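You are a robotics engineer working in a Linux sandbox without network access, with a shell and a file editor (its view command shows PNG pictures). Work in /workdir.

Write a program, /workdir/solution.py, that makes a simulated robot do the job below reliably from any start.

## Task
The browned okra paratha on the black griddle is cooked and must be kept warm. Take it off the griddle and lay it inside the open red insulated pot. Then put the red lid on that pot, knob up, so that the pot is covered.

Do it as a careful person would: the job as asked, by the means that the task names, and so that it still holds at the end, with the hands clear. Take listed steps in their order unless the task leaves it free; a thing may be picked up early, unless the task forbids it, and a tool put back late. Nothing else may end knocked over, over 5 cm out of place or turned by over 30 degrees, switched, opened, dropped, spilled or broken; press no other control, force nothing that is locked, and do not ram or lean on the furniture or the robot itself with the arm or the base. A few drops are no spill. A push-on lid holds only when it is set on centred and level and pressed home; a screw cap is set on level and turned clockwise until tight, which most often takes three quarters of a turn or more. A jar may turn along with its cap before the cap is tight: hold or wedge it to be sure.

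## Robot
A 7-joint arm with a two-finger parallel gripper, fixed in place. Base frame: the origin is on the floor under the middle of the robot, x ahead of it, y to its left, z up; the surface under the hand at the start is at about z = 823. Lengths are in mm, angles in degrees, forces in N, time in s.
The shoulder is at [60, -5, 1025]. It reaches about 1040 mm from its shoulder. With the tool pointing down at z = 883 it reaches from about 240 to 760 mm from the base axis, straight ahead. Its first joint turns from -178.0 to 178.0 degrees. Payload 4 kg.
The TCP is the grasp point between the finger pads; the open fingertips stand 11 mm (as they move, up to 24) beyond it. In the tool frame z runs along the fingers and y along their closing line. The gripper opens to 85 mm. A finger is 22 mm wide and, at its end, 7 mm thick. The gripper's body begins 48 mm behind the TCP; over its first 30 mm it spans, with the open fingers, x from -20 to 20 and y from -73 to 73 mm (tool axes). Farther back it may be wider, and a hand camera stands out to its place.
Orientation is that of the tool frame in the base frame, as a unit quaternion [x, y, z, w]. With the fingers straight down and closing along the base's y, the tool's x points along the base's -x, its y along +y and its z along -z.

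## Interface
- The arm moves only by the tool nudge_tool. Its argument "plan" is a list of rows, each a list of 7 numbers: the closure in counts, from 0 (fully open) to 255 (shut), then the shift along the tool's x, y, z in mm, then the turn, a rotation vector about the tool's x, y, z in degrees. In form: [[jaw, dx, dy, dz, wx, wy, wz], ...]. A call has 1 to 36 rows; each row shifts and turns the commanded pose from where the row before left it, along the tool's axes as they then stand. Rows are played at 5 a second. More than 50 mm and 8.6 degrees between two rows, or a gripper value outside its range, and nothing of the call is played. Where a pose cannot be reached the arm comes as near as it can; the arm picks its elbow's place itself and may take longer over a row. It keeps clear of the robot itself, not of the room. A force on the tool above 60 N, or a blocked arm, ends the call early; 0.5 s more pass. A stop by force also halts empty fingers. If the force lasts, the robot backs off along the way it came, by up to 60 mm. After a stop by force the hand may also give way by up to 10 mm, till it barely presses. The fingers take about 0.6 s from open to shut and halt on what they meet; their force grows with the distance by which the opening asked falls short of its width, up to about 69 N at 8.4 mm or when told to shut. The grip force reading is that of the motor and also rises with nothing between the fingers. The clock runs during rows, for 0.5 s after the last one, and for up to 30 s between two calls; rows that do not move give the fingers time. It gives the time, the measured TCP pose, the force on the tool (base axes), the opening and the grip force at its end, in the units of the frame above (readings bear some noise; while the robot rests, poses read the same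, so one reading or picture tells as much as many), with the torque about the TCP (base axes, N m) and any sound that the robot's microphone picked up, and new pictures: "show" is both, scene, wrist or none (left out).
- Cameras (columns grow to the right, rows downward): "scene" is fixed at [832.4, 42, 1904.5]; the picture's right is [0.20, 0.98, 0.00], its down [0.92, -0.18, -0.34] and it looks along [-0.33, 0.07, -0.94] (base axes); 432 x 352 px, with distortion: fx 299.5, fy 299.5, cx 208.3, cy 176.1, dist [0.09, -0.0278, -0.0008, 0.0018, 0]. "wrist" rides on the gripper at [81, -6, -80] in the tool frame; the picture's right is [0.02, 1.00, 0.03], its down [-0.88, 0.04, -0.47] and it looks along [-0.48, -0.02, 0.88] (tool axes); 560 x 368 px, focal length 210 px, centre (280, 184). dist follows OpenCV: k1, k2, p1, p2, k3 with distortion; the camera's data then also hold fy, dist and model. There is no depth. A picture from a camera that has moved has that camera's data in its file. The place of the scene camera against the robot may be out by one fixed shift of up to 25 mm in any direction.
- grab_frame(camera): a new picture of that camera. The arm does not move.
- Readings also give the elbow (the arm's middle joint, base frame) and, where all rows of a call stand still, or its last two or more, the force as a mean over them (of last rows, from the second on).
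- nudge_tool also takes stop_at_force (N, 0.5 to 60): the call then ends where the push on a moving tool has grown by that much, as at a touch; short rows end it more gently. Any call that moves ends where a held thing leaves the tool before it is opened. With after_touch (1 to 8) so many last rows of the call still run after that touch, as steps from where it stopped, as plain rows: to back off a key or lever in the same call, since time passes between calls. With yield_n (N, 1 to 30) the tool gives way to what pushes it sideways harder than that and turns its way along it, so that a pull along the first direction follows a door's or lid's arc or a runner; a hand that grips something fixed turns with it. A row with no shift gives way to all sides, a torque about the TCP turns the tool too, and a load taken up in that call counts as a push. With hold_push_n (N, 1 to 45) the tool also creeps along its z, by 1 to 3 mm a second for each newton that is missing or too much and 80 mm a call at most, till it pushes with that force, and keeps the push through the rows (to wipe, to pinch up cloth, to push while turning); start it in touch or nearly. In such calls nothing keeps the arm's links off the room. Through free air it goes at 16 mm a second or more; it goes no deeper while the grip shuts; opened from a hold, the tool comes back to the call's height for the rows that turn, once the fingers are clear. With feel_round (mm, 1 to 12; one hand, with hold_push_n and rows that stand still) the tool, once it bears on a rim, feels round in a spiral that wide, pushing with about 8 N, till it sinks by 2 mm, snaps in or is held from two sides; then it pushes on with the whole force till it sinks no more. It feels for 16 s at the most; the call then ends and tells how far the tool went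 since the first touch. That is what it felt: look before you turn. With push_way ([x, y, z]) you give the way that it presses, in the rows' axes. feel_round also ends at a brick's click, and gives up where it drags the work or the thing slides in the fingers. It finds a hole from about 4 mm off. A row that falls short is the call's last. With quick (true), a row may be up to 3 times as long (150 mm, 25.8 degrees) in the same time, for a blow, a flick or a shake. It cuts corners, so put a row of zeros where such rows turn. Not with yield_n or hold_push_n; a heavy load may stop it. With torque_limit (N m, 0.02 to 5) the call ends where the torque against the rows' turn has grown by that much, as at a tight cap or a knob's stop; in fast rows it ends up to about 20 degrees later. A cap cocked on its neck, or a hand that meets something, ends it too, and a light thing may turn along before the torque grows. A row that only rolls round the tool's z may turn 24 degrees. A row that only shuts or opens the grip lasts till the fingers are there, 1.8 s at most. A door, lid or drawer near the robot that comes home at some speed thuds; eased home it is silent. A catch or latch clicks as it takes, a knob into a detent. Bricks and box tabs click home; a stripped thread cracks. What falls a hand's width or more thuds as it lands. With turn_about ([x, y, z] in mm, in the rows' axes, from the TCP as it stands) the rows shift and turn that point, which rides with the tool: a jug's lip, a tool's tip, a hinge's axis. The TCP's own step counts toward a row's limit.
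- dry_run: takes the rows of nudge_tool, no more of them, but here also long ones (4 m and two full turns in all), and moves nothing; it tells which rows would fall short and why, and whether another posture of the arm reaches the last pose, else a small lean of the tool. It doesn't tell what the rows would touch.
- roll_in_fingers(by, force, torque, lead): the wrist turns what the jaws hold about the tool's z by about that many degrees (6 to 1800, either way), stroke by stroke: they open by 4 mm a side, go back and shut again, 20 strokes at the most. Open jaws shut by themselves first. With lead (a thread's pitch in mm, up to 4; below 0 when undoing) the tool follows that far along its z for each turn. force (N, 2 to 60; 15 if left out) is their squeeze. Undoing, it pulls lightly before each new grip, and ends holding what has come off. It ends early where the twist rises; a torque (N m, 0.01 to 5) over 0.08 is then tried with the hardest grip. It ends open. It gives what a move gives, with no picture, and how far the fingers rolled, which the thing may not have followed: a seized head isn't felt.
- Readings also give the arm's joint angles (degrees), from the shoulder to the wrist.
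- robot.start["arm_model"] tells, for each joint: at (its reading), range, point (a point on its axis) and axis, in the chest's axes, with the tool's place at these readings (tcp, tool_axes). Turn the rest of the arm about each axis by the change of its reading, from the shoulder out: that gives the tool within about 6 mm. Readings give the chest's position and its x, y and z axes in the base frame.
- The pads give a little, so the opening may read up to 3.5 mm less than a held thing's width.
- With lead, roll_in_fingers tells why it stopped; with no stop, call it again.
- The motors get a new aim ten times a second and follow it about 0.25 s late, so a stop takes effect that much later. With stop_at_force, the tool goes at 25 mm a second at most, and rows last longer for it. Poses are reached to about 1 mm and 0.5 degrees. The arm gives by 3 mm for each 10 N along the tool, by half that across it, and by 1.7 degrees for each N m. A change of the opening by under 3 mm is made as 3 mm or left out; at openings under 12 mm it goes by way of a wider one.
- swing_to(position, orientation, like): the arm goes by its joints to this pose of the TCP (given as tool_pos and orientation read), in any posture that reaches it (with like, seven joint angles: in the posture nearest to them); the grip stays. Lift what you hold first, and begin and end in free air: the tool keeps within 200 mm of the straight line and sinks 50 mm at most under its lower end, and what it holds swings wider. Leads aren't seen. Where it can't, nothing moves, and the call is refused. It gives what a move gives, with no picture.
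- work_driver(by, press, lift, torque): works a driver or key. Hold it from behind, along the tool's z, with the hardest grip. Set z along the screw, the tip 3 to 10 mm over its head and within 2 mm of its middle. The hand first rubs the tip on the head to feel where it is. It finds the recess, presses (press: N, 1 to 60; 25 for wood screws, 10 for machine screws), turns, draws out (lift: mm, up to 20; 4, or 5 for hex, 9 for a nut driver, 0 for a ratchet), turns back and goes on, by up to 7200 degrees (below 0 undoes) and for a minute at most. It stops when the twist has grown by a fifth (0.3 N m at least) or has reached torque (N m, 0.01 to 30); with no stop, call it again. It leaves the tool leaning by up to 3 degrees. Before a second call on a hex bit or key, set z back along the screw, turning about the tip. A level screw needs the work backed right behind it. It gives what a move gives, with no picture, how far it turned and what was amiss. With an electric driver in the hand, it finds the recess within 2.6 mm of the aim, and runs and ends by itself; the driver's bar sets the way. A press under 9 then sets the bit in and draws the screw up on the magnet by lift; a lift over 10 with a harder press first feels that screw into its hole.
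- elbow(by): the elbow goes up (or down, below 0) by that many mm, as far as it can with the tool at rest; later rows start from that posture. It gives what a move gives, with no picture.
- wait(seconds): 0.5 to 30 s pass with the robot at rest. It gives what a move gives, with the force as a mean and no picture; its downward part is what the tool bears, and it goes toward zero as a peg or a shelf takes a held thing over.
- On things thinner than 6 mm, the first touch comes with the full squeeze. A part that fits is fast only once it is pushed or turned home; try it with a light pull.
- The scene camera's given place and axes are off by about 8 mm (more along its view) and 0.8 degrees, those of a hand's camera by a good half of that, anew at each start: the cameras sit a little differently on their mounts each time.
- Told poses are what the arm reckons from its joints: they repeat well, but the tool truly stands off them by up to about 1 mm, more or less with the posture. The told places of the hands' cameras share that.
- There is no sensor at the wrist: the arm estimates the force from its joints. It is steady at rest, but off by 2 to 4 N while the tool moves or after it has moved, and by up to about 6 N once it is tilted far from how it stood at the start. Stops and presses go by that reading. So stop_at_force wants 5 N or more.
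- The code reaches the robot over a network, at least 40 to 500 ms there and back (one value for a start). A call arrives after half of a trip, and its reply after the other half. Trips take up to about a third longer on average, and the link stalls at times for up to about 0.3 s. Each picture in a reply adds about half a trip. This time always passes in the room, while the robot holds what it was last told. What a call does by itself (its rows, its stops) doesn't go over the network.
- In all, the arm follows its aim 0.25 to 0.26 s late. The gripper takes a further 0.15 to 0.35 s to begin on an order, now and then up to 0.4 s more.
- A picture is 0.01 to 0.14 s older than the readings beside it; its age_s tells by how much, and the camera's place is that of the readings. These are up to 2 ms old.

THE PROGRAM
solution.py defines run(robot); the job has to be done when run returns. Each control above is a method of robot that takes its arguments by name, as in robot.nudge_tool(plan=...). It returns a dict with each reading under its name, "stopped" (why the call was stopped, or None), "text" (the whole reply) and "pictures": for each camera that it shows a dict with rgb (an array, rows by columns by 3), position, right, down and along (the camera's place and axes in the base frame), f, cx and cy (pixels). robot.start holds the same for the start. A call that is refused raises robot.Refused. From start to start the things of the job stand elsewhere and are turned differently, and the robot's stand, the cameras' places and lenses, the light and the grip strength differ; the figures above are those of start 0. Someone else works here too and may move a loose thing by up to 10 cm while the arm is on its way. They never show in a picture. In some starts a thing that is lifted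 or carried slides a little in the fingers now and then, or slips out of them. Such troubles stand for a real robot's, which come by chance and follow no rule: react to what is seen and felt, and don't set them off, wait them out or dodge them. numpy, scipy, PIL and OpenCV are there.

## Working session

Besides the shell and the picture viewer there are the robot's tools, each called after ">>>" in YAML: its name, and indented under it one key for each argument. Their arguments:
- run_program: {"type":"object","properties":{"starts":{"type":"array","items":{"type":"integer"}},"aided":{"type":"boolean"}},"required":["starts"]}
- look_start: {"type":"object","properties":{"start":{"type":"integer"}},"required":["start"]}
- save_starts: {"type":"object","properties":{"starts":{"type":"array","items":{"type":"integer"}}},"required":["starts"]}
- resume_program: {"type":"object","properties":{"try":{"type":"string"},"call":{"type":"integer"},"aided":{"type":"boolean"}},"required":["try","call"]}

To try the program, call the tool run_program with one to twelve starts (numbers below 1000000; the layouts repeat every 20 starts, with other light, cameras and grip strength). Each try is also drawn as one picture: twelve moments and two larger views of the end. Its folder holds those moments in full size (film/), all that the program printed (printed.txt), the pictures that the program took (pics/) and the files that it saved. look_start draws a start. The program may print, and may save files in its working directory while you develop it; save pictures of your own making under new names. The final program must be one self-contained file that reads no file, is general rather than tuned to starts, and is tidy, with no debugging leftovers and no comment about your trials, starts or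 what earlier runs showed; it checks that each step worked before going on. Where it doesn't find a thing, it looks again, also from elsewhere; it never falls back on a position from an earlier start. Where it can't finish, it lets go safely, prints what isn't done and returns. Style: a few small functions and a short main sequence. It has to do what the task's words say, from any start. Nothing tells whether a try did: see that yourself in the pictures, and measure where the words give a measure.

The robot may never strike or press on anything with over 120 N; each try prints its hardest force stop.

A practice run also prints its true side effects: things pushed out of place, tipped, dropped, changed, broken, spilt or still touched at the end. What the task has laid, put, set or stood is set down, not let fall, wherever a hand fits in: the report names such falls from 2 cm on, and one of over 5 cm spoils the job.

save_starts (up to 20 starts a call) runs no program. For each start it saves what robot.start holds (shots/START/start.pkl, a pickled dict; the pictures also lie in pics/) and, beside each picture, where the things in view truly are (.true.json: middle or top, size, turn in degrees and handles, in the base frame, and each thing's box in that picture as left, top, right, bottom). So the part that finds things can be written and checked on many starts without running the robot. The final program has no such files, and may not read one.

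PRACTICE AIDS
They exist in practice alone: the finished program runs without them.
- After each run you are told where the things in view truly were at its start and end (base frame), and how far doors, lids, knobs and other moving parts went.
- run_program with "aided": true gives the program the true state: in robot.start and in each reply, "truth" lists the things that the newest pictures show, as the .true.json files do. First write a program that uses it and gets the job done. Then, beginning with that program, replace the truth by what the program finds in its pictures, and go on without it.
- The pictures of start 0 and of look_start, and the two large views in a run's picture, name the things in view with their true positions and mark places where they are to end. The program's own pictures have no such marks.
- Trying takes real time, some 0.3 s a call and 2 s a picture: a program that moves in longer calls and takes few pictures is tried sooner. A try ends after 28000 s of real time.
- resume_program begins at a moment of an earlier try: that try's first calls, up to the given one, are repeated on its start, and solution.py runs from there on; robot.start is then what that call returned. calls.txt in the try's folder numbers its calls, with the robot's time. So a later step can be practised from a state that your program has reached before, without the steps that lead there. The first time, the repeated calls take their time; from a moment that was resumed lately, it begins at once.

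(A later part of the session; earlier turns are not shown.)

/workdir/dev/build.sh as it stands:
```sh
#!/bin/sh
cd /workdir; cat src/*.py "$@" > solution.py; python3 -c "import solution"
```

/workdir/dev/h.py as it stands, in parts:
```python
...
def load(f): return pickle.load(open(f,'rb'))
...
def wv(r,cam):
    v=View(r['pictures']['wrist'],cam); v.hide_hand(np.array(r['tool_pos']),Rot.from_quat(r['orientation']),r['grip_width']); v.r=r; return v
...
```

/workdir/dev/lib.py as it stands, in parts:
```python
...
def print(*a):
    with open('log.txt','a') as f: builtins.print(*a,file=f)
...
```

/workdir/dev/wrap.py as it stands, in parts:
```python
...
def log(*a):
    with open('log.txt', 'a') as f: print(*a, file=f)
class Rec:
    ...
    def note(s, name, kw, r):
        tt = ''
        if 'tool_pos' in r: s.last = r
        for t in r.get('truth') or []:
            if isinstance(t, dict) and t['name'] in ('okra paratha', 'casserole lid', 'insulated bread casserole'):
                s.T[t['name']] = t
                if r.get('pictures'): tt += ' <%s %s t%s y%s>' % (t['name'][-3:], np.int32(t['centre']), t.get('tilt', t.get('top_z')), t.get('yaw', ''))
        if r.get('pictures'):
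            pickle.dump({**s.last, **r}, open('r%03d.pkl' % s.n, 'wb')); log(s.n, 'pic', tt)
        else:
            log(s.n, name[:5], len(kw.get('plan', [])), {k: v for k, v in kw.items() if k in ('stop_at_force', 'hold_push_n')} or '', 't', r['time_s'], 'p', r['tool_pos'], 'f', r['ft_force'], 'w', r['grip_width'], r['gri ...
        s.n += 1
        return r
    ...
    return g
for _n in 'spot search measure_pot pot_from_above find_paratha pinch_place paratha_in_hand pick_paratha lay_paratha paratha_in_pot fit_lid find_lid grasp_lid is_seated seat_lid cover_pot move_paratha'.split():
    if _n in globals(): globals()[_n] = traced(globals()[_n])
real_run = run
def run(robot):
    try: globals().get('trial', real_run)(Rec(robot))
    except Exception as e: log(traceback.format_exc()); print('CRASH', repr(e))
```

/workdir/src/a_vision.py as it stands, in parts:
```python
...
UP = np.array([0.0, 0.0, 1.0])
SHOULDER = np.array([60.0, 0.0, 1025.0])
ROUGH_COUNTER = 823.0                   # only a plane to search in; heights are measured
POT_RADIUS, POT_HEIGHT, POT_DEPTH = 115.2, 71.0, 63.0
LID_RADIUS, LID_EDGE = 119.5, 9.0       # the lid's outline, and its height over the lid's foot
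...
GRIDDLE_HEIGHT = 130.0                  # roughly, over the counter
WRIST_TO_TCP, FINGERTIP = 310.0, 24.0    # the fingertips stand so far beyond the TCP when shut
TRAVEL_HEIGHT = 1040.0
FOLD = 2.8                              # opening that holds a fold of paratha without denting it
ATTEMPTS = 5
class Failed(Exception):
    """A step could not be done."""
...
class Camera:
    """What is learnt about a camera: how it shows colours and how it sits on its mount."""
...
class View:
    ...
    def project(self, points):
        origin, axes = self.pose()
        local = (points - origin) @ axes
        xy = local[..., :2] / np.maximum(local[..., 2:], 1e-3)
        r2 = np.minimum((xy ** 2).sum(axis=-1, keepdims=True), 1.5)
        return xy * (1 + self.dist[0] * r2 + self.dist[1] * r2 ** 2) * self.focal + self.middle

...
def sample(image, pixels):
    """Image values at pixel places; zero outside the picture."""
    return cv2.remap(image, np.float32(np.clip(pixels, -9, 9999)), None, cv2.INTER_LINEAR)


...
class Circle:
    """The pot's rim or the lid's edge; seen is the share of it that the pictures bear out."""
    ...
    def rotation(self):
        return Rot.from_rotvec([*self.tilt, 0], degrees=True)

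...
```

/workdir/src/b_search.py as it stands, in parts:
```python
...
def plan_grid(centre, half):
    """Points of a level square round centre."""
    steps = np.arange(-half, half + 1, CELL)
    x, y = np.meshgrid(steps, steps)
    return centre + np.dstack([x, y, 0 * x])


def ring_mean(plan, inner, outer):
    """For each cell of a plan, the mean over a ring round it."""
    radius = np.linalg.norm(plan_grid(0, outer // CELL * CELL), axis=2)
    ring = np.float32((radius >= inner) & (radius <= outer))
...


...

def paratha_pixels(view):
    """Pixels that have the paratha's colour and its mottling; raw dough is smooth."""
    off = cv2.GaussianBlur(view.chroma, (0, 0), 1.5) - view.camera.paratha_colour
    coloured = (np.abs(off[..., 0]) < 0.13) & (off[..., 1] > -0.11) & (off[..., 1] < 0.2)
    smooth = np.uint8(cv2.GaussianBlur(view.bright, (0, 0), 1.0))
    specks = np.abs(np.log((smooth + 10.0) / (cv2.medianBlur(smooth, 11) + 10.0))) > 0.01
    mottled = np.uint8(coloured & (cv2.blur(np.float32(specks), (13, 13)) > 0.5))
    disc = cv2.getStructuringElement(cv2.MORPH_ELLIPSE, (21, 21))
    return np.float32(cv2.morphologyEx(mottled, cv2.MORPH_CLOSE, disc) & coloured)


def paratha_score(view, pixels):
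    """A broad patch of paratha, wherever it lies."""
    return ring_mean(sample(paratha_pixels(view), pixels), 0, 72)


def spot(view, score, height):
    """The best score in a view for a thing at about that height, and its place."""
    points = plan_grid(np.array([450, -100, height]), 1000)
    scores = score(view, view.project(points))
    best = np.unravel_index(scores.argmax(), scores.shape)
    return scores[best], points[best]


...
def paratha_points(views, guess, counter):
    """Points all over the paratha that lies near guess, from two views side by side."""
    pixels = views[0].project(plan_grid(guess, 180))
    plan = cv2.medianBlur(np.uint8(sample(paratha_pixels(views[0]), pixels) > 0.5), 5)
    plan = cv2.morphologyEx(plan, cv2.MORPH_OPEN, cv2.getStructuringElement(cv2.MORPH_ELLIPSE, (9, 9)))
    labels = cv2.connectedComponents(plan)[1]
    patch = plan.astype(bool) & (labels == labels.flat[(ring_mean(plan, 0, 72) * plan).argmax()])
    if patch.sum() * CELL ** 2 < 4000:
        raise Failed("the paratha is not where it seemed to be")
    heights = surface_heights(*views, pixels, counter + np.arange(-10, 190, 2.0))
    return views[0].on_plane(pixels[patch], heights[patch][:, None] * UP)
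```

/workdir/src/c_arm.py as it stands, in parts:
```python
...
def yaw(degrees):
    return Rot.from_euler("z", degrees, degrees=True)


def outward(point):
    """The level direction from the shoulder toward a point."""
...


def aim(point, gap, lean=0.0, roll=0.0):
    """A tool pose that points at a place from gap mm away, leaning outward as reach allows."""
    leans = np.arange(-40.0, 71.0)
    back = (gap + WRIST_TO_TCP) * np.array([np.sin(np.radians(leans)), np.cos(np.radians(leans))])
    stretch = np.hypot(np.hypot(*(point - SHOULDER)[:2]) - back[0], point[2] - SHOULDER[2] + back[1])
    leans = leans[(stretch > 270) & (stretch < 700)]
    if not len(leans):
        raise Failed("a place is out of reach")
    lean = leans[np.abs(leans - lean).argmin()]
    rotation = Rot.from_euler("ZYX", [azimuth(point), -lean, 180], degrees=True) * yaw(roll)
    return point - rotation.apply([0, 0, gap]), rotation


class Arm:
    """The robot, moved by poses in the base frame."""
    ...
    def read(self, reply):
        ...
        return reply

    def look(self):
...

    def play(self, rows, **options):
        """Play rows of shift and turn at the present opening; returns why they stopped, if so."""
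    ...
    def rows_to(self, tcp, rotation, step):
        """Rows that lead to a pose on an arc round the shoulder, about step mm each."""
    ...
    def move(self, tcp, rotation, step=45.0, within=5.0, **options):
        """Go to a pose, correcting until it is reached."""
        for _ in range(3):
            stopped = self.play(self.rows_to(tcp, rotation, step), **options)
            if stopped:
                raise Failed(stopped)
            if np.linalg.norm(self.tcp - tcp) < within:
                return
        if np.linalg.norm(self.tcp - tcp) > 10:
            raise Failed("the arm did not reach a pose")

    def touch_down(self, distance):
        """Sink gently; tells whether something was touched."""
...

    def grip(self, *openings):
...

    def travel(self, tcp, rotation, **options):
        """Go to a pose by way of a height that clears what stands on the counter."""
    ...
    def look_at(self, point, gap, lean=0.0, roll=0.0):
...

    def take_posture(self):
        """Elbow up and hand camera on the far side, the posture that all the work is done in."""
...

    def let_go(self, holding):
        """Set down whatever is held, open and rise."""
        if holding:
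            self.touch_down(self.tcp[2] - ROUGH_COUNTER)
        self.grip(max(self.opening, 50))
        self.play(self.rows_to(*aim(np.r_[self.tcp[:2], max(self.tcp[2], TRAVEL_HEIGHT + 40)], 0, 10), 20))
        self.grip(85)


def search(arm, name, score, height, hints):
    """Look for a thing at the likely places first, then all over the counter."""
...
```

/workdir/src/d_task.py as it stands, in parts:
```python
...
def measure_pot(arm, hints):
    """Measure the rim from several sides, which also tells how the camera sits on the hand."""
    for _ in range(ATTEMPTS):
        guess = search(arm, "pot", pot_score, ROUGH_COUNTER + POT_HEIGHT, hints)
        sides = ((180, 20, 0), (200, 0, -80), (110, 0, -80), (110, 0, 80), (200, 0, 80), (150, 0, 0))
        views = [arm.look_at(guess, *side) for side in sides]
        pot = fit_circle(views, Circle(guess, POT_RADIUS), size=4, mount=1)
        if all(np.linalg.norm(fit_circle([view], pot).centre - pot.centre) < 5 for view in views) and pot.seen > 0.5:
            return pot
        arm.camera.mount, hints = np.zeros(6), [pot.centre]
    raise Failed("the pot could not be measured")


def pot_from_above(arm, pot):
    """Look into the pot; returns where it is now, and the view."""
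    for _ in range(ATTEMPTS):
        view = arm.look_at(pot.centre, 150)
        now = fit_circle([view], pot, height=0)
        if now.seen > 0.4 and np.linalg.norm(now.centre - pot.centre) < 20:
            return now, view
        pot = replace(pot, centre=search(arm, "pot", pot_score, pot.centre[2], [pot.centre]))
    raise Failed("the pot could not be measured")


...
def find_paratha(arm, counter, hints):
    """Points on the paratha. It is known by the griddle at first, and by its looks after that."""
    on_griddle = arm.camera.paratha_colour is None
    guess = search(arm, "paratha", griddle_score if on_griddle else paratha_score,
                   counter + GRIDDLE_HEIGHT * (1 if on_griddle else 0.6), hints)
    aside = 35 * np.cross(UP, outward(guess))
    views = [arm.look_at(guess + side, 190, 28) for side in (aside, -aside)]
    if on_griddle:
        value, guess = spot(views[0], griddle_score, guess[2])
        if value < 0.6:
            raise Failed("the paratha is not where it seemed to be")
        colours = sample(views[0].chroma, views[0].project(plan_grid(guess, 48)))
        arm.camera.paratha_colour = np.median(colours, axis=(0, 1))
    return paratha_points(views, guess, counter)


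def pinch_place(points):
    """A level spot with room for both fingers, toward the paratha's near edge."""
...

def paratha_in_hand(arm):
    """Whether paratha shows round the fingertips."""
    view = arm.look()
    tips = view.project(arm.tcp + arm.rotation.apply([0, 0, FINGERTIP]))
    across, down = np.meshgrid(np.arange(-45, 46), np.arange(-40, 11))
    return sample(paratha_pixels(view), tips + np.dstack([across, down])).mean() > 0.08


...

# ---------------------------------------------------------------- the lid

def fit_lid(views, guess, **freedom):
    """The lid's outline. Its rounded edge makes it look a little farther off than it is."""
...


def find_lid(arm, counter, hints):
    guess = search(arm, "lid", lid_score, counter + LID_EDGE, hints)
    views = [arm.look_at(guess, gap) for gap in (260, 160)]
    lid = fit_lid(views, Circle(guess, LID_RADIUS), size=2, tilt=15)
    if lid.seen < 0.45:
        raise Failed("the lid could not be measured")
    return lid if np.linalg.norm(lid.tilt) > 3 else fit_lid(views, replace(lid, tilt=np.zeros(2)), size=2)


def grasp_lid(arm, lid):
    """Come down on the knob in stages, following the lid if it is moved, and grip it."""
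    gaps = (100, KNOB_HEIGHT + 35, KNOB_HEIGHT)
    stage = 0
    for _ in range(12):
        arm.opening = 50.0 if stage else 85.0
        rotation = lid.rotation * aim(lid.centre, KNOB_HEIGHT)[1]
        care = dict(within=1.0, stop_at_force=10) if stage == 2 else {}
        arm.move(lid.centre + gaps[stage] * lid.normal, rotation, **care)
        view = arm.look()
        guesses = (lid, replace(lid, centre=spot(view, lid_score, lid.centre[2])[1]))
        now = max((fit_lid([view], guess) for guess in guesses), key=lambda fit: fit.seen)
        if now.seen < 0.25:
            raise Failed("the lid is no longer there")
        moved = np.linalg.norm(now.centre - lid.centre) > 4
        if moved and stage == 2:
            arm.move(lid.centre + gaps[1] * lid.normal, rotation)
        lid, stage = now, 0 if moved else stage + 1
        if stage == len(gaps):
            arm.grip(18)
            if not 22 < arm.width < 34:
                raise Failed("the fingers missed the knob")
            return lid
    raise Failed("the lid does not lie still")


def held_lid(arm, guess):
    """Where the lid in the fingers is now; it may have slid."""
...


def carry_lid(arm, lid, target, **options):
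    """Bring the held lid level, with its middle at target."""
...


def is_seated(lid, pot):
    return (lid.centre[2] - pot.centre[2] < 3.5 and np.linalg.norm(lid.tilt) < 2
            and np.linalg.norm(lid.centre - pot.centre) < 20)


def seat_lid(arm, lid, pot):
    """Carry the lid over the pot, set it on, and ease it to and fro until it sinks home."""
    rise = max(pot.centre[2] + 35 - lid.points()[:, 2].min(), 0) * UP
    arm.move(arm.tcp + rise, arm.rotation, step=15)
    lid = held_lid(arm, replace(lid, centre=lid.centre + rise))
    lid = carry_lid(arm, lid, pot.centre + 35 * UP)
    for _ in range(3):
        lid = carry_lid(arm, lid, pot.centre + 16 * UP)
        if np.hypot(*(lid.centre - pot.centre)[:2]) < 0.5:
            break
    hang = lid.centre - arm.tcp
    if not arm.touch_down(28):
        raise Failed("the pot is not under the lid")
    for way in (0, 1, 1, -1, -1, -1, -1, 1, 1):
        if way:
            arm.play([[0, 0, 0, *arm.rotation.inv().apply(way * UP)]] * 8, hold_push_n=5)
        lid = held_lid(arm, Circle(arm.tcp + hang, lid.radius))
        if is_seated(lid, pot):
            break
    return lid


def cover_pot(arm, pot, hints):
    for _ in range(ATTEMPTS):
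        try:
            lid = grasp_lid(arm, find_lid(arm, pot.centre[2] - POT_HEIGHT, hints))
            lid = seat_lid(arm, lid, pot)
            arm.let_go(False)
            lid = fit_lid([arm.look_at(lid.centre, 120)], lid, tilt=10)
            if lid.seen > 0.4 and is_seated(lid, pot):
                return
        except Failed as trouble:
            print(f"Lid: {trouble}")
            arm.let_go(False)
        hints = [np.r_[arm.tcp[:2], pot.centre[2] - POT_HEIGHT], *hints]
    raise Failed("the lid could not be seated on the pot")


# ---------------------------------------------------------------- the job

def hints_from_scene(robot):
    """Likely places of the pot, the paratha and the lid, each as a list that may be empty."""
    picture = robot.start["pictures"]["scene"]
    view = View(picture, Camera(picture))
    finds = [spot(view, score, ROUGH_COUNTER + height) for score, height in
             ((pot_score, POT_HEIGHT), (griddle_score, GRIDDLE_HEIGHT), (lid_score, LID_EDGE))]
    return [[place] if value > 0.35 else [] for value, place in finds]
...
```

```bash
cd /workdir; cat > dev/summ.py <<'E'
import sys,glob,re,cv2,numpy as np,pickle
ims=[]
for d in sorted(glob.glob(f'runs/{sys.argv[1]}_*')):
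    L=open(d+'/log.txt').read().split('\n'); o=[d[9:]]
    for i,l in enumerate(L):
        if 'FAILED' in l: o.append('\n     '+l[5:150]+'\n    ')
        m=re.search(r' w (\S+) (\S+) j',l)
        if m and ' nudge 4 ' in l and float(m[1])<8 and 'stop_at' in L[i-1]: o.append('pinch %s/%s'%(m[1],m[2])+' fz'+re.search(r'f \[.*?, .*?, (.*?)\]',L[i-1])[1])
        if 'paratha_in_hand' in l: o.append('held:'+l.split()[-1]+str(re.search(r' w (\S+) (\S+) j',[x for x in L[:i] if ' w ' in x][-1]).groups()))
        if 'paratha_in_pot' in l:
            p=[x for x in L[:i] if ' pic ' in x][-1]; n=int(p.split()[0])
            a=re.search(r'<tha \[(.*?)\] t(\S+)',p); b=re.search(r'<ole \[(.*?)\]',p)
            if a and b:
                B=np.array(b[1].split(),int); o.append('inpot:%s %s top%+d'%(l.split()[-1],np.array(a[1].split(),int)-B+[0,0,27],float(a[2])-B[2]+27))
            im=pickle.load(open(d+'/r%03d.pkl'%n,'rb'))['pictures']['wrist']['rgb'][:300,120:440,::-1].copy(); cv2.putText(im,d[9:]+' '+l.split()[-1],(3,14),0,.5,(0,255,255)); ims.append(im)
        if 'grasp_lid' in l and 'FAILED' not in l: o.append('knob %s/%s'%re.search(r' w (\S+) (\S+) j',L[i-1]).groups()+' fz'+re.search(r'f \[.*?, .*?, (.*?)\]',L[i-1])[1])
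    o.append('twists %d'%sum('hold_push' in l for l in L)); print(*o)
M=np.zeros(((len(ims)+4)//5*300,1600,3),np.uint8)
for k,i in enumerate(ims): M[k//5*300:k//5*300+300,k%5*320:k%5*320+320]=i
if ims: cv2.imwrite('pics/a.png',M)
E
python3 dev/summ.py 017; grep -A60 "grasp_lid" runs/017_start104/log.txt | grep -E "pic|fit_lid|hold_push" | sed 's/<tha.*y> <lid/<lid/' | cut -c1-130
```

```text
start100 pinch 2.6/6.7 fz2.9 held:True('2.6', '6.1') inpot:True [6 6 3] top+26 knob 27.5/76.7 fz3.4 twists 3
start101 pinch 2.9/4.2 fz0.9 held:True('2.9', '3.8') inpot:True [7 5 3] top+25 knob 26.4/40.5 fz0.2 twists 0
start102 pinch 2.5/9.2 fz1.2 held:True('2.0', '7.6') inpot:True [-1 -7  2] top+13 knob 27.7/66.9 fz7.3 twists 0
start103 pinch 1.6/12.6 fz2.1 held:True('1.6', '12.4') inpot:True [ 3 -3  2] top+16 knob 27.5/73.7 fz-0.5 twists 0
start104 pinch 2.0/8.4 fz2.5 held:True('2.0', '7.6') inpot:True [ 0 -5  3] top+14 knob 27.1/80.3 fz5.8 twists 3
start105 pinch 2.5/7.8 fz-0.2 held:True('2.0', '6.7') inpot:True [-2 -8  4] top+17 knob 26.3/75.2 fz-0.2 twists 2
start106 pinch 2.3/5.7 fz4.0 held:True('2.3', '4.6') inpot:True [ 0 -7  2] top+16 knob 27.0/62.8 fz1.4 twists 0
start107 pinch 3.2/4.9 fz1.2 held:True('2.8', '4.1') inpot:True [ 1 -7  3] top+13 knob 26.8/24.3 fz-0.1 twists 1
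start108 pinch 2.0/11.0 fz1.5 held:True('3.1', '2.7') inpot:True [ 0 -6  2] top+17 knob 27.2/20.5 fz2.7 twists 1
start109 pinch 2.4/5.9 fz3.5 held:True('2.4', '6.2') inpot:True [-1 -4  2] top+16 knob 27.5/28.3 fz0.6 twists 0
56 pic  <lid [313 112 939] t0 y-96.0> <ole [ 333 -289  860] t0 y-14.0>
  ## fit_lid  [312.8 111.8 927.5] r120.3 tilt[-0.  -0.1] seen0.46
58 pic  <lid [ 335 -289  938] t0 y-166.0> <ole [ 333 -289  860] t0 y-14.0>
  ## fit_lid  [ 334.3 -288.7  926.3] r120.3 tilt[0.3 0.1] seen0.45
60 pic  <lid [ 333 -289  920] t0 y-166.0> <ole [ 333 -289  860] t0 y-14.0>
  ## fit_lid  [ 332.5 -288.7  908.5] r120.3 tilt[-0.2  0.1] seen0.43
62 pic  <lid [ 334 -289  921] t0 y-166.0> <ole [ 333 -289  860] t0 y-14.0>
  ## fit_lid  [ 333.7 -289.   909.6] r120.3 tilt[-0.1  0.1] seen0.43
64 pic  <lid [ 334 -289  921] t1 y-166.0> <ole [ 333 -289  860] t0 y-14.0>
  ## fit_lid  [ 333.4 -289.   909.5] r120.3 tilt[ 0.4 -0.4] seen0.43
66 pic  <lid [ 333 -289  913] t0 y-166.0> <ole [ 333 -288  860] t0 y-14.0>
  ## fit_lid  [ 332.7 -289.2  902. ] r120.3 tilt[0.3 0.1] seen0.44
67 nudge 8 {'hold_push_n': 5} t 106.0 p [333.4, -289.1, 930.2] f [0.6, 0.5, 2.9] w 27.1 80.5 j [-14  24  46 106 -20  59  29]  
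68 pic  <lid [ 334 -289  913] t1 y-158.0> <ole [ 334 -285  860] t0 y-11.0>
  ## fit_lid  [ 333.2 -288.7  901.5] r120.3 tilt[0.7 0. ] seen0.46
69 nudge 8 {'hold_push_n': 5} t 108.8 p [333.3, -288.6, 927.5] f [-1.0, -0.1, -2.9] w 27.1 80.4 j [-16  23  43 107 -19  58  36]  
70 pic  <lid [ 334 -288  910] t1 y-150.0> <ole [ 334 -288  860] t0 y-13.0>
  ## fit_lid  [ 333.2 -288.5  899.1] r120.3 tilt[ 0.5 -0.2] seen0.47
71 nudge 8 {'hold_push_n': 5} t 111.6 p [333.9, -290.2, 923.5] f [-0.8, -1.7, 2.7] w 27.1 79.8 j [-14  24  45 107 -20  57  30]  
72 pic  <lid [ 334 -290  906] t0 y-158.0> <ole [ 334 -290  860] t0 y-17.0>
  ## fit_lid  [ 333.4 -290.1  894.7] r120.3 tilt[-0.1  0. ] seen0.46
77 pic  <lid [ 333 -290  906] t0 y-158.0> <ole [ 333 -290  860] t0 y-18.0>
  ## fit_lid  [ 333.2 -289.2  893.4] r120.3 tilt[-0.1  0.1] seen0.85
```

View /workdir/pics/a.png

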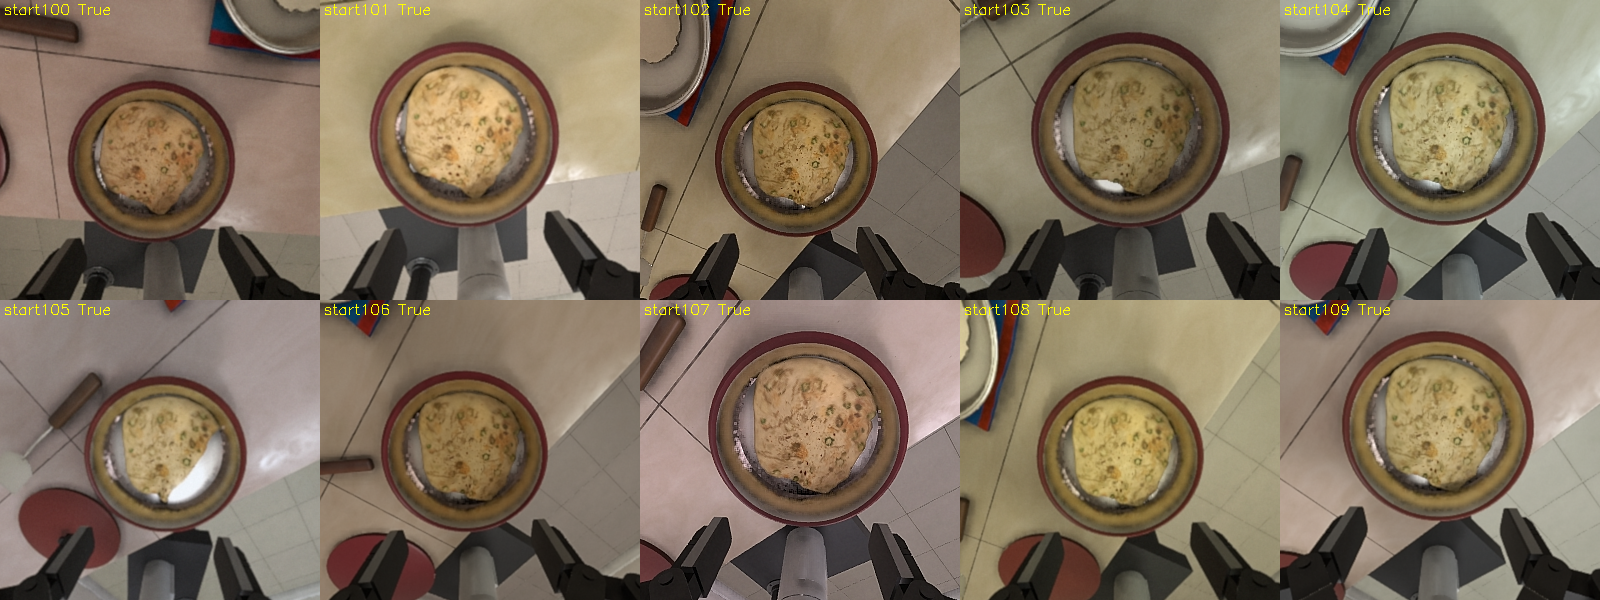

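```bash
cd /workdir; for d in runs/017_*; do echo $d $(grep -o " w [0-9.]* [0-9.]*" $d/log.txt | awk '{if($2<8) printf "%s/%s ",$2,$3; else if($2!=p) printf "%s ",$2; p=$2}'); done; sed -n '/measure_pot/,/paratha_in_pot/p' runs/017_start105/log.txt | sed 's/ <lid.*//' | cut -c1-150
```

```text
runs/017_start100 85.1 55.0 2.6/6.7 2.6/6.1 2.6/6.6 2.6/6.5 2.6/6.5 2.6/6.1 2.6/5.6 2.6/6.3 2.6/5.9 2.6/6.0 2.6/6.3 40.3 85.1 50.6 27.5 49.9 84.8
runs/017_start101 85.1 55.2 2.9/4.2 2.9/3.8 2.9/3.5 2.9/3.8 2.9/3.8 2.9/3.4 2.9/3.5 2.9/3.9 2.9/3.5 2.9/3.7 39.6 85.1 50.4 26.4 26.8 50.4 85.1
runs/017_start102 85.1 55.2 2.5/9.2 2.0/7.9 2.0/7.8 2.0/7.3 2.0/7.6 2.0/8.1 2.0/7.9 2.0/7.4 2.0/7.8 2.0/7.5 40.0 85.1 50.4 27.7 50.1 84.8
runs/017_start103 85.1 55.0 1.6/12.6 1.6/11.4 1.6/12.2 1.6/11.4 1.6/12.4 1.6/11.2 1.6/11.2 1.6/12.1 1.6/11.0 1.6/11.1 39.7 84.8 85.1 49.9 27.5 49.9 85.1 84.8
runs/017_start104 85.1 55.1 2.0/8.4 2.0/8.0 2.0/7.5 2.0/7.9 2.0/7.6 2.0/7.7 2.0/7.9 2.0/7.1 2.0/7.5 2.0/7.9 39.9 84.8 49.5 27.1 50.2 84.8
runs/017_start105 85.1 55.2 2.5/7.8 2.0/6.7 2.0/7.1 2.0/6.7 2.0/6.7 2.0/7.2 2.0/6.7 2.0/6.7 2.0/6.7 2.0/6.9 40.0 85.1 50.4 85.1 50.4 26.3 50.4 85.1
runs/017_start106 85.1 55.1 2.3/5.7 2.3/5.4 2.3/4.3 2.3/5.3 2.3/5.1 2.3/4.6 2.3/5.1 2.3/5.0 2.3/5.1 2.3/4.9 2.3/4.5 40.3 84.7 50.2 27.0 50.5 85.1
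runs/017_start107 85.2 55.2 3.2/4.9 2.8/4.4 2.8/4.5 2.8/4.9 2.8/4.1 2.8/4.7 2.8/4.1 2.8/3.6 2.8/4.6 2.8/4.1 39.5 40.0 84.8 50.0 26.8 50.5 85.2
runs/017_start108 85.1 55.2 55.7 2.0/11.0 3.1/2.3 3.1/2.8 3.1/2.7 3.1/2.7 3.1/2.5 3.1/2.3 3.1/2.4 3.1/2.2 3.1/2.8 40.3 85.1 50.4 27.2 50.4 85.1
runs/017_start109 85.1 55.2 2.4/5.9 2.4/6.3 2.4/6.1 2.4/6.1 2.4/6.2 2.4/6.3 2.4/6.2 2.4/6.2 2.4/6.0 2.4/6.5 40.3 85.1 50.4 27.5 50.4 85.1
  ## measure_pot  [  76.3 -401.9  886.6] r115.6 tilt[0. 0.] seen0.89
16 nudge 11  t 33.7 p [374.4, -679.6, 1164.4] f [0.7, 0.5, -1.7] w 85.1 0.2 j [-50  42  47  40 -38  72  14]  
17 pic  <tha [ 443 -822  948] t953.0 y>
  ## spot griddle_score 0.98 [ 442.  -824.   945.6]
  ## search  [ 442.  -824.   945.6]
18 nudge 2  t 35.5 p [422.4, -710.1, 1099.3] f [0.9, -0.5, -2.3] w 85.1 0.0 j [-49  49  46  39 -43  65  15]  
19 pic  <tha [ 443 -822  948] t953.0 y>
20 nudge 2  t 37.1 p [367.6, -734.8, 1099.8] f [1.9, 1.0, -1.3] w 85.1 0.1 j [-54  49  46  40 -43  65  15]  
21 pic  <tha [ 443 -822  948] t953.0 y>
  ## spot griddle_score 0.98 [ 442.  -824.   945.6]
  ## find_paratha  1839 [ 443.9 -822.   951.7]
  ## pinch_place  [ 422.2 -771.1  951.6]
22 nudge 2  t 38.8 p [415.6, -758.0, 1040.8] f [0.4, 0.5, -0.3] w 55.2 0.0 j [-52  55  44  38 -44  58  16]  
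23 pic  <tha [ 443 -822  948] t953.0 y>
24 nudge 2 {'stop_at_force': 10} t 42.3 p [416.6, -759.2, 984.2] f [1.1, -0.6, -1.2] w 55.2 0.1 j [-53  59  44  37 -46  59  16]  
25 nudge 30 {'stop_at_force': 6} t 46.4 p [416.6, -759.8, 968.4] f [1.3, 1.0, -0.2] w 55.2 0.9 j [-53  60  44  39 -46  56  17] stopped in row 16: the 
26 nudge 4  t 50.4 p [417.0, -759.6, 971.3] f [1.0, 0.8, 3.2] w 2.5 7.8 j [-53  60  44  40 -46  56  17]  
27 nudge 6  t 52.4 p [423.3, -775.3, 1026.2] f [2.0, 0.2, -1.9] w 2.0 6.7 j [-53  56  43  40 -46  52  17]  
28 nudge 8  t 54.7 p [423.0, -771.9, 1180.8] f [1.8, -0.4, -2.7] w 2.0 7.1 j [-51  47  46  39 -46  51  17]  
  ## pick_paratha  None
29 nudge 16  t 58.7 p [83.2, -551.5, 1143.8] f [1.0, 0.2, -1.0] w 2.0 6.7 j [-47  20  61  79 -26  67  19]  
30 nudge 3  t 60.0 p [79.6, -505.6, 1127.9] f [0.7, -1.3, -1.8] w 2.0 6.7 j [-48  21  60  77 -23  78  19]  
31 pic  <tha [  87 -512 1011] t1117.0 y>
  ## paratha_in_hand  True
32 pic  <tha [  70 -512 1011] t1117.0 y>
  ## spot pot_score 0.61 [  70.  -400.   886.6]
33 nudge 4  t 62.5 p [82.3, -541.4, 1060.0] f [1.7, 0.7, -1.1] w 2.0 7.2 j [-47  21  57  93 -28  53  24]  
34 nudge 7  t 64.6 p [79.2, -452.2, 1030.6] f [1.2, 0.0, -0.4] w 2.0 6.7 j [-30   8  65 111 -14  42  14]  
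35 nudge 6  t 66.6 p [77.0, -417.8, 976.0] f [1.4, 0.1, 0.4] w 2.0 6.7 j [-32   9  63 120 -17  35  18]  
36 nudge 7  t 68.7 p [75.2, -377.8, 907.1] f [0.3, -1.2, -1.0] w 2.0 6.7 j [-44  19  55 122 -28  39  29]  
37 nudge 6  t 70.7 p [74.2, -350.1, 862.9] f [1.2, -0.1, -0.1] w 2.0 6.9 j [-50  28  52 121 -30  46  33]  
38 nudge 1  t 72.1 p [74.2, -350.1, 862.8] f [1.4, 0.1, -0.1] w 40.0 0.0 j [-50  28  52 121 -30  46  33]  
39 nudge 5  t 73.8 p [75.5, -371.2, 997.9] f [0.8, -0.5, -0.7] w 40.0 0.1 j [-41  17  60 104 -16  68  18]  
  ## lay_paratha  None
40 nudge 2  t 75.5 p [76.2, -401.9, 1036.0] f [0.6, 0.6, -1.0] w 85.1 0.0 j [-44  20  61  94 -18  77  20]  
41 pic  <tha [  75 -409  828] t841.0 y>
  ## pot_from_above  [  76.6 -401.7  886.6] r115.6 tilt[0. 0.] seen0.85
  ## paratha_in_pot  True
```

```bash
cd /workdir; python3 - <<'E'
s=open('src/c_arm.py').read()
s=s.replace('''    leans = leans[(stretch > 270) & (stretch < 700)]
    if not len(leans):
        raise Failed("a place is out of reach")
    lean = leans[np.abs(leans - lean).argmin()]
''','''    strain = np.abs(stretch - np.clip(stretch, 270, 700))
    lean = leans[(100 * strain + np.abs(leans - lean)).argmin()]
''')
a=s.index('    def let_go(')
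s=s[:a]+'''    def release(self):
        """Open the fingers and rise clear."""
        self.grip(max(self.opening, 50))
        above = np.r_[self.tcp[:2], max(self.tcp[2], TRAVEL_HEIGHT + 40)]
        self.play(self.rows_to(self.tcp - self.rotation.apply(30 * UP), self.rotation, 15))
        self.play(self.rows_to(*aim(above, 0), 25))
        self.opening = 85.0


def search(arm, name, score, heights, hints):
    """Look for a thing at the likely places first, then all over the counter."""
    sweep = [SHOULDER + yaw(heading).apply([distance, 0, 0])
             for distance in (380, 720) for heading in (-20, 20, 60, -60, -100)]
    for place in [*hints, *sweep]:
        view = arm.look_at(np.r_[place[:2], max(heights)], 260, 10)
        value, found = max((spot(view, score, height) for height in heights), key=lambda find: find[0])
        if value > 0.55:
            return found
    raise Failed(f"the {name} was not found")
'''
open('src/c_arm.py','w').write(s)

s=open('src/b_search.py').read()
s=s.replace('''    points = plan_grid(np.array([450, -100, height]), 1000)
    scores = score(view, view.project(points))
''','''    points = plan_grid(np.array([500, -150, height]), 860)
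    x, y = (points - SHOULDER)[..., 0], (points - SHOULDER)[..., 1]
    in_reach = (np.hypot(x, y) < 1000) & (np.abs(np.degrees(np.arctan2(y, x)) + 15) < 110)
    scores = score(view, view.project(points)) * in_reach
''')
s=s.replace('''def paratha_pixels(view):
    """Pixels that have the paratha's colour and its mottling; raw dough is smooth."""
    off = cv2.GaussianBlur(view.chroma, (0, 0), 1.5) - view.camera.paratha_colour
    coloured = (np.abs(off[..., 0]) < 0.13) & (off[..., 1] > -0.11) & (off[..., 1] < 0.2)
''','''def paratha_coloured(view):
    off = cv2.GaussianBlur(view.chroma, (0, 0), 1.5) - view.camera.paratha_colour
    return np.float32((np.abs(off[..., 0]) < 0.13) & (off[..., 1] > -0.11) & (off[..., 1] < 0.2))


def paratha_pixels(view):
    """Pixels that have the paratha's colour and its mottling; raw dough is smooth."""
    coloured = paratha_coloured(view) > 0
''').replace("pixels), 0, 72)","pixels), 0, 56)").replace("ring_mean(plan, 0, 72)","ring_mean(plan, 0, 56)")
open('src/b_search.py','w').write(s)
s=open('src/a_vision.py').read()
s=s.replace("FOLD = 2.8 ","FOLD = 3.3 ").replace("holds a fold of paratha without denting it","holds a fold of paratha softly")
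open('src/a_vision.py','w').write(s)

s=open('src/d_task.py').read()
s=s.replace('pot_score, ROUGH_COUNTER + POT_HEIGHT, hints)','pot_score, [ROUGH_COUNTER + POT_HEIGHT], hints)').replace('pot_score, pot.centre[2], [pot.centre])','pot_score, [pot.centre[2]], [pot.centre])')
s=s.replace("counter + GRIDDLE_HEIGHT * (1 if on_griddle else 0.6), hints)","[counter + GRIDDLE_HEIGHT * (1 if on_griddle else 0.5)], hints)")
a=s.index('def paratha_in_hand'); b=s.index('# ---------------------------------------------------------------- the lid')
s=s[:a]+'''def paratha_in_hand(arm, view):
    """Whether paratha shows round the fingertips."""
    tips = view.project(arm.tcp + arm.rotation.apply([0, 0, FINGERTIP]))
    across, down = np.meshgrid(np.arange(-45, 46), np.arange(-40, 11))
    return sample(paratha_pixels(view), tips + np.dstack([across, down])).mean() > 0.08


def paratha_stayed(view, points):
    """Whether the paratha still shows at the points where it was measured."""
    pixels = view.project(points[None])
    clear = sample(view.clear, pixels)
    return (sample(paratha_coloured(view), pixels) * clear).sum() >= 0.7 * clear.sum()


def pick_paratha(arm, pot, points, fold):
    """Pinch up a fold and lift until the paratha hangs free; returns how far off its middle."""
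    place = pinch_place(points)
    lean = 0 if np.hypot(*(place - pot.centre)[:2]) < pot.radius + 80 else 28
    arm.opening = 55.0
    arm.travel(*aim(place + 110 * UP, FINGERTIP, lean))
    arm.move(*aim(place + 14 * UP, FINGERTIP, lean), stop_at_force=10)
    if not paratha_stayed(arm.look(), points):
        raise Failed("it was moved")
    if not arm.touch_down(60):
        raise Failed("nothing was felt under it")
    arm.grip(30, 12, fold, fold)
    for height, lean, step in ((60, lean, 12), (215, 35, 20)):
        arm.move(*aim(place + height * UP + 20 * outward(place), FINGERTIP, lean), step=step)
    return (place - points.mean(axis=0)) @ outward(place)


def lay_paratha(arm, pot, offset):
    """Lower the hanging edge into the far side of the pot and draw the rest down after it."""
    def hover(out, height, lean, step):
        place = pot.centre + out * outward(pot.centre) + (height - POT_DEPTH) * UP
        arm.move(*aim(place, FINGERTIP, lean), step=step)

    hover(160, 300, 25, 30)
    hover(110, 280, 15, 25)
    view = arm.look()
    if not paratha_in_hand(arm, view):
        raise Failed("it is not in the fingers")
    value, found = spot(view, pot_score, pot.centre[2])
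    if value > 0.4 and np.linalg.norm(found - pot.centre) > 15:
        pot = replace(pot, centre=found)
    for waypoint in ((150, 215, 25, 25), (60, 185, 25, 15), (25, 130, 22, 12), (-20, 60, 10, 12)):
        hover(*waypoint)
    hover(np.clip(offset, -52, 0), 15, 0, 10)
    arm.grip(40)
    hover(-30, 150, 0, 30)
    arm.opening = 85.0


def paratha_in_pot(view, pot):
    """Whether the paratha lies on the pot's floor, with none of it on the rim."""
    if view.camera.paratha_colour is None:
        return False
    paratha = paratha_pixels(view)
    floor = sample(paratha, view.project(plan_grid(pot.centre - POT_DEPTH * UP, 56)))
    rim = sample(paratha, view.project(pot.points(-2)[None]))
    return floor.mean() > 0.3 and rim.sum() < 2


def move_paratha(arm, pot, hints):
    """Bring the paratha into the pot; returns the pot as last seen."""
    held = False
    for attempt in range(ATTEMPTS):
        try:
            if not held:
                points = find_paratha(arm, pot.centre[2] - POT_HEIGHT, hints)
                hints, offset = [points.mean(axis=0)], -52
                offset = pick_paratha(arm, pot, points, FOLD - 0.7 * attempt)
            lay_paratha(arm, pot, offset)
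            hints, held = [pot.centre], False
        except Failed as trouble:
            print(f"Paratha: {trouble}")
            hints = [arm.tcp, *hints]
            held = arm.opening <= FOLD and not held and paratha_in_hand(arm, arm.look())
            if held:
                continue
            arm.release()
        pot, view = pot_from_above(arm, pot)
        if paratha_in_pot(view, pot):
            return pot
    raise Failed("the paratha could not be laid in the pot")


'''+s[b:]
s=s.replace('''def find_lid(arm, counter, hints):
    guess = search(arm, "lid", lid_score, counter + LID_EDGE, hints)
    views = [arm.look_at(guess, gap) for gap in (260, 160)]
    lid = fit_lid(views, Circle(guess, LID_RADIUS), size=2, tilt=15)
    if lid.seen < 0.45:
        raise Failed("the lid could not be measured")
''','''def find_lid(arm, pot, hints):
    """The lid, lying on the counter or on the pot, or leaning against the pot."""
    heights = pot.centre[2] + LID_EDGE - np.linspace(0, POT_HEIGHT, 4)
    guess = search(arm, "lid", lid_score, heights, hints)
    views = [arm.look_at(guess, gap) for gap in (260, 160)]
    hinge = np.cross(UP, guess - pot.centre)[:2] / (np.hypot(*(guess - pot.centre)[:2]) + 1)
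    guesses = [Circle(spot(views[0], lid_score, guess[2])[1], LID_RADIUS, tilt * hinge) for tilt in (0, 15, 30)]
    lid = max((fit_lid(views, each, size=2, tilt=15) for each in guesses), key=lambda fit: fit.seen)
    if lid.seen < 0.4:
        raise Failed("it could not be measured")
''')
s=s.replace("arm.move(lid.centre + gaps[stage] * lid.normal, rotation, **care)","arm.travel(lid.centre + gaps[stage] * lid.normal, rotation, **care)")
s=s.replace('''    for _ in range(3):
        lid = carry_lid(arm, lid, pot.centre + 16 * UP)
        if np.hypot(*(lid.centre - pot.centre)[:2]) < 0.5:
''','''    for height in (20, 17, 14):
        lid = carry_lid(arm, lid, pot.centre + height * UP)
        if np.hypot(*(lid.centre - pot.centre)[:2]) < 0.6:
''').replace("arm.touch_down(28)","arm.touch_down(32)")
s=s.replace('''        if is_seated(lid, pot):
            break
    return lid
''','''        if is_seated(lid, pot):
            break
    return lid


def park_lid(arm, lid, place):
    """Put the held lid back on the counter."""
    lid = carry_lid(arm, lid, lid.centre + 35 * UP)
    lid = carry_lid(arm, lid, np.r_[place[:2], lid.centre[2]])
    arm.touch_down(lid.centre[2] - place[2] + 10)
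    arm.release()
''')
s=s.replace('''    if not arm.touch_down(32):
        raise Failed("the pot is not under the lid")
''','''    if not arm.touch_down(32):
        return held_lid(arm, Circle(arm.tcp + hang, lid.radius))
''').replace("return (lid.centre[2] - pot.centre[2] < 3.5 and","return (-6 < lid.centre[2] - pot.centre[2] < 3.5 and")
a=s.index('def cover_pot'); b=s.index('# ---------------------------------------------------------------- the job')
s=s[:a]+'''def cover_pot(arm, pot, hints):
    """Put the lid on. If it will not sink home, it is set aside while the pot is measured anew."""
    rest = None
    for attempt in range(ATTEMPTS):
        try:
            lid = grasp_lid(arm, find_lid(arm, pot, hints))
            rest = lid.centre if rest is None else rest
            lid = seat_lid(arm, lid, pot)
            if not is_seated(lid, pot) and (attempt < ATTEMPTS - 1 or lid.centre[2] < pot.centre[2]):
                park_lid(arm, lid, rest)
                pot, hints = pot_from_above(arm, pot)[0], [rest]
                continue
            arm.release()
            lid = fit_lid([arm.look_at(lid.centre, 120)], lid, tilt=10)
            if lid.seen > 0.4 and is_seated(lid, pot):
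                return
        except Failed as trouble:
            print(f"Lid: {trouble}")
            set_down(arm)
        hints = [arm.tcp, *hints]
    raise Failed("the lid could not be seated on the pot")


'''+s[b:]
a=s.index('def run(')
s=s[:a]+'''def set_down(arm):
    """Lower whatever is still held until it rests, and let go."""
    if arm.opening < 22 < arm.width or arm.opening <= FOLD:
        arm.touch_down(arm.tcp[2] - ROUGH_COUNTER)
    arm.release()


def run(robot):
    arm = Arm(robot)
    pot_hints, paratha_hints, lid_hints = hints_from_scene(robot)
    left = "the paratha is not in the pot and the pot is not covered"
    try:
        arm.take_posture()
        pot = measure_pot(arm, pot_hints)
        pot = move_paratha(arm, pot, paratha_hints)
        left = "the pot is not covered"
        cover_pot(arm, pot, lid_hints)
        print("Done: the paratha is in the pot and the lid is on.")
    except (Failed, robot.Refused) as trouble:
        print(f"Not done: {left} ({trouble}).")
    set_down(arm)
'''
open('src/d_task.py','w').write(s)

import json,glob,numpy as np
T=[]
for k in range(20):
    for f in glob.glob(f'shots/{k}/pics/*scene.true.json'):
        j=json.load(open(f)); j=j if isinstance(j,list) else j['things']
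        T+=[t['centre'][:2] for t in j if t['name']=='okra paratha']
assert len(T)==20
open('dev/x_fault.py','w').write('LAYOUTS=np.array(%s)\n'%T+'''
def layout(r):
    P=[t for t in r['truth'] if t['name']=='okra paratha'][0]['centre'][:2]
    return int(np.linalg.norm(LAYOUTS-P,axis=1).argmin())
class Faulty:
    """FAULTS[layout] = list of (kind, n-th moving call after the grip, share of its rows)"""
    def __init__(s,rec):
        s.rec=rec; s.start=rec.start; s.Refused=rec.Refused; s.faults=list(FAULTS.get(layout(rec.start),[])); s.k=0
    def __getattr__(s,n): return getattr(s.rec,n)
    def nudge_tool(s,plan,**kw):
        jaw=plan[0][0]; kind='par' if jaw>235 else 'lid' if 195<jaw<210 else None
        s.k=s.k+1 if kind and any(plan[0][1:]) else 0
        if s.faults and s.faults[0][:2]==(kind,s.k):
            n=max(1,int(len(plan)*s.faults.pop(0)[2])); log('!! FAULT',kind)
            s.rec.nudge_tool(plan=plan[:n])
            s.rec.nudge_tool(plan=[[jaw-50,0,0,0,0,0,0]]*3)
            r=dict(s.rec.nudge_tool(plan=[[jaw,0,0,0,0,0,0]])); r['stopped']='test: the held thing left the tool'
            return r
        return s.rec.nudge_tool(plan=plan,**kw)
def trial(rec): real_run(Faulty(rec))
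''')
E
cat > dev/x_a.py <<'E'
FAULTS={10:[('par',1,1.),('lid',1,1.)],11:[('par',2,.5),('lid',2,.55)],12:[('par',2,1.),('lid',2,.7)],13:[('par',3,.3),('lid',2,.85)],14:[('par',3,.7),('lid',2,1.)],
15:[('par',3,1.),('lid',2,.65)],16:[('par',4,1.),('lid',2,.75)],17:[('par',3,.5),('lid',2,.4)],18:[('par',6,1.),('lid',2,.3)],19:[('par',3,.4),('lid',2,.8)]}
E
dev/build.sh dev/wrap.py dev/x_fault.py dev/x_a.py; sed -i 's/paratha_in_hand pick/paratha_in_hand paratha_stayed park_lid pick/' dev/wrap.py;  dev/build.sh dev/wrap.py dev/x_fault.py dev/x_a.py
cat > dev/t11.py <<'E'
exec(open('dev/h.py').read())
for d in sorted(glob.glob('runs/017_*')):
    R=[load(f) for f in sorted(glob.glob(d+'/r*.pkl'))[:14]]
    cam=Camera(R[0]['pictures']['wrist']); V=[wv(r,cam) for r in R[9:]]
    s,g=spot(V[0],griddle_score,953)
    cam.paratha_colour=np.median(sample(V[0].chroma,V[0].project(plan_grid(g,48))),(0,1))
    pts=paratha_points(V[:2],g,823); o=[]
    for sh in ([0,0,0],[50,0,0],[-50,0,0],[0,50,0]):
        px=V[2].project(pts[None]+sh); c=sample(V[2].clear,px); o.append((sample(paratha_coloured(V[2]),px)*c).sum()/c.sum()*100)
    print(d[-3:],np.array(o))
E
python3 dev/t11.py
```

```text
100 [97.5 65.8 83.  73.8]
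101 [96.6 63.3 79.2 69.7]
102 [96.3 61.7 73.2 63.5]
103 [97.4 65.5 81.3 69.8]
104 [97.4 64.9 77.7 71. ]
105 [97.  65.  71.8 75.3]
106 [96.7 63.4 76.8 69.1]
107 [97.1 64.9 78.  70.5]
108 [97.8 66.  77.3 72. ]
109 [97.4 64.7 80.1 65.8]
```

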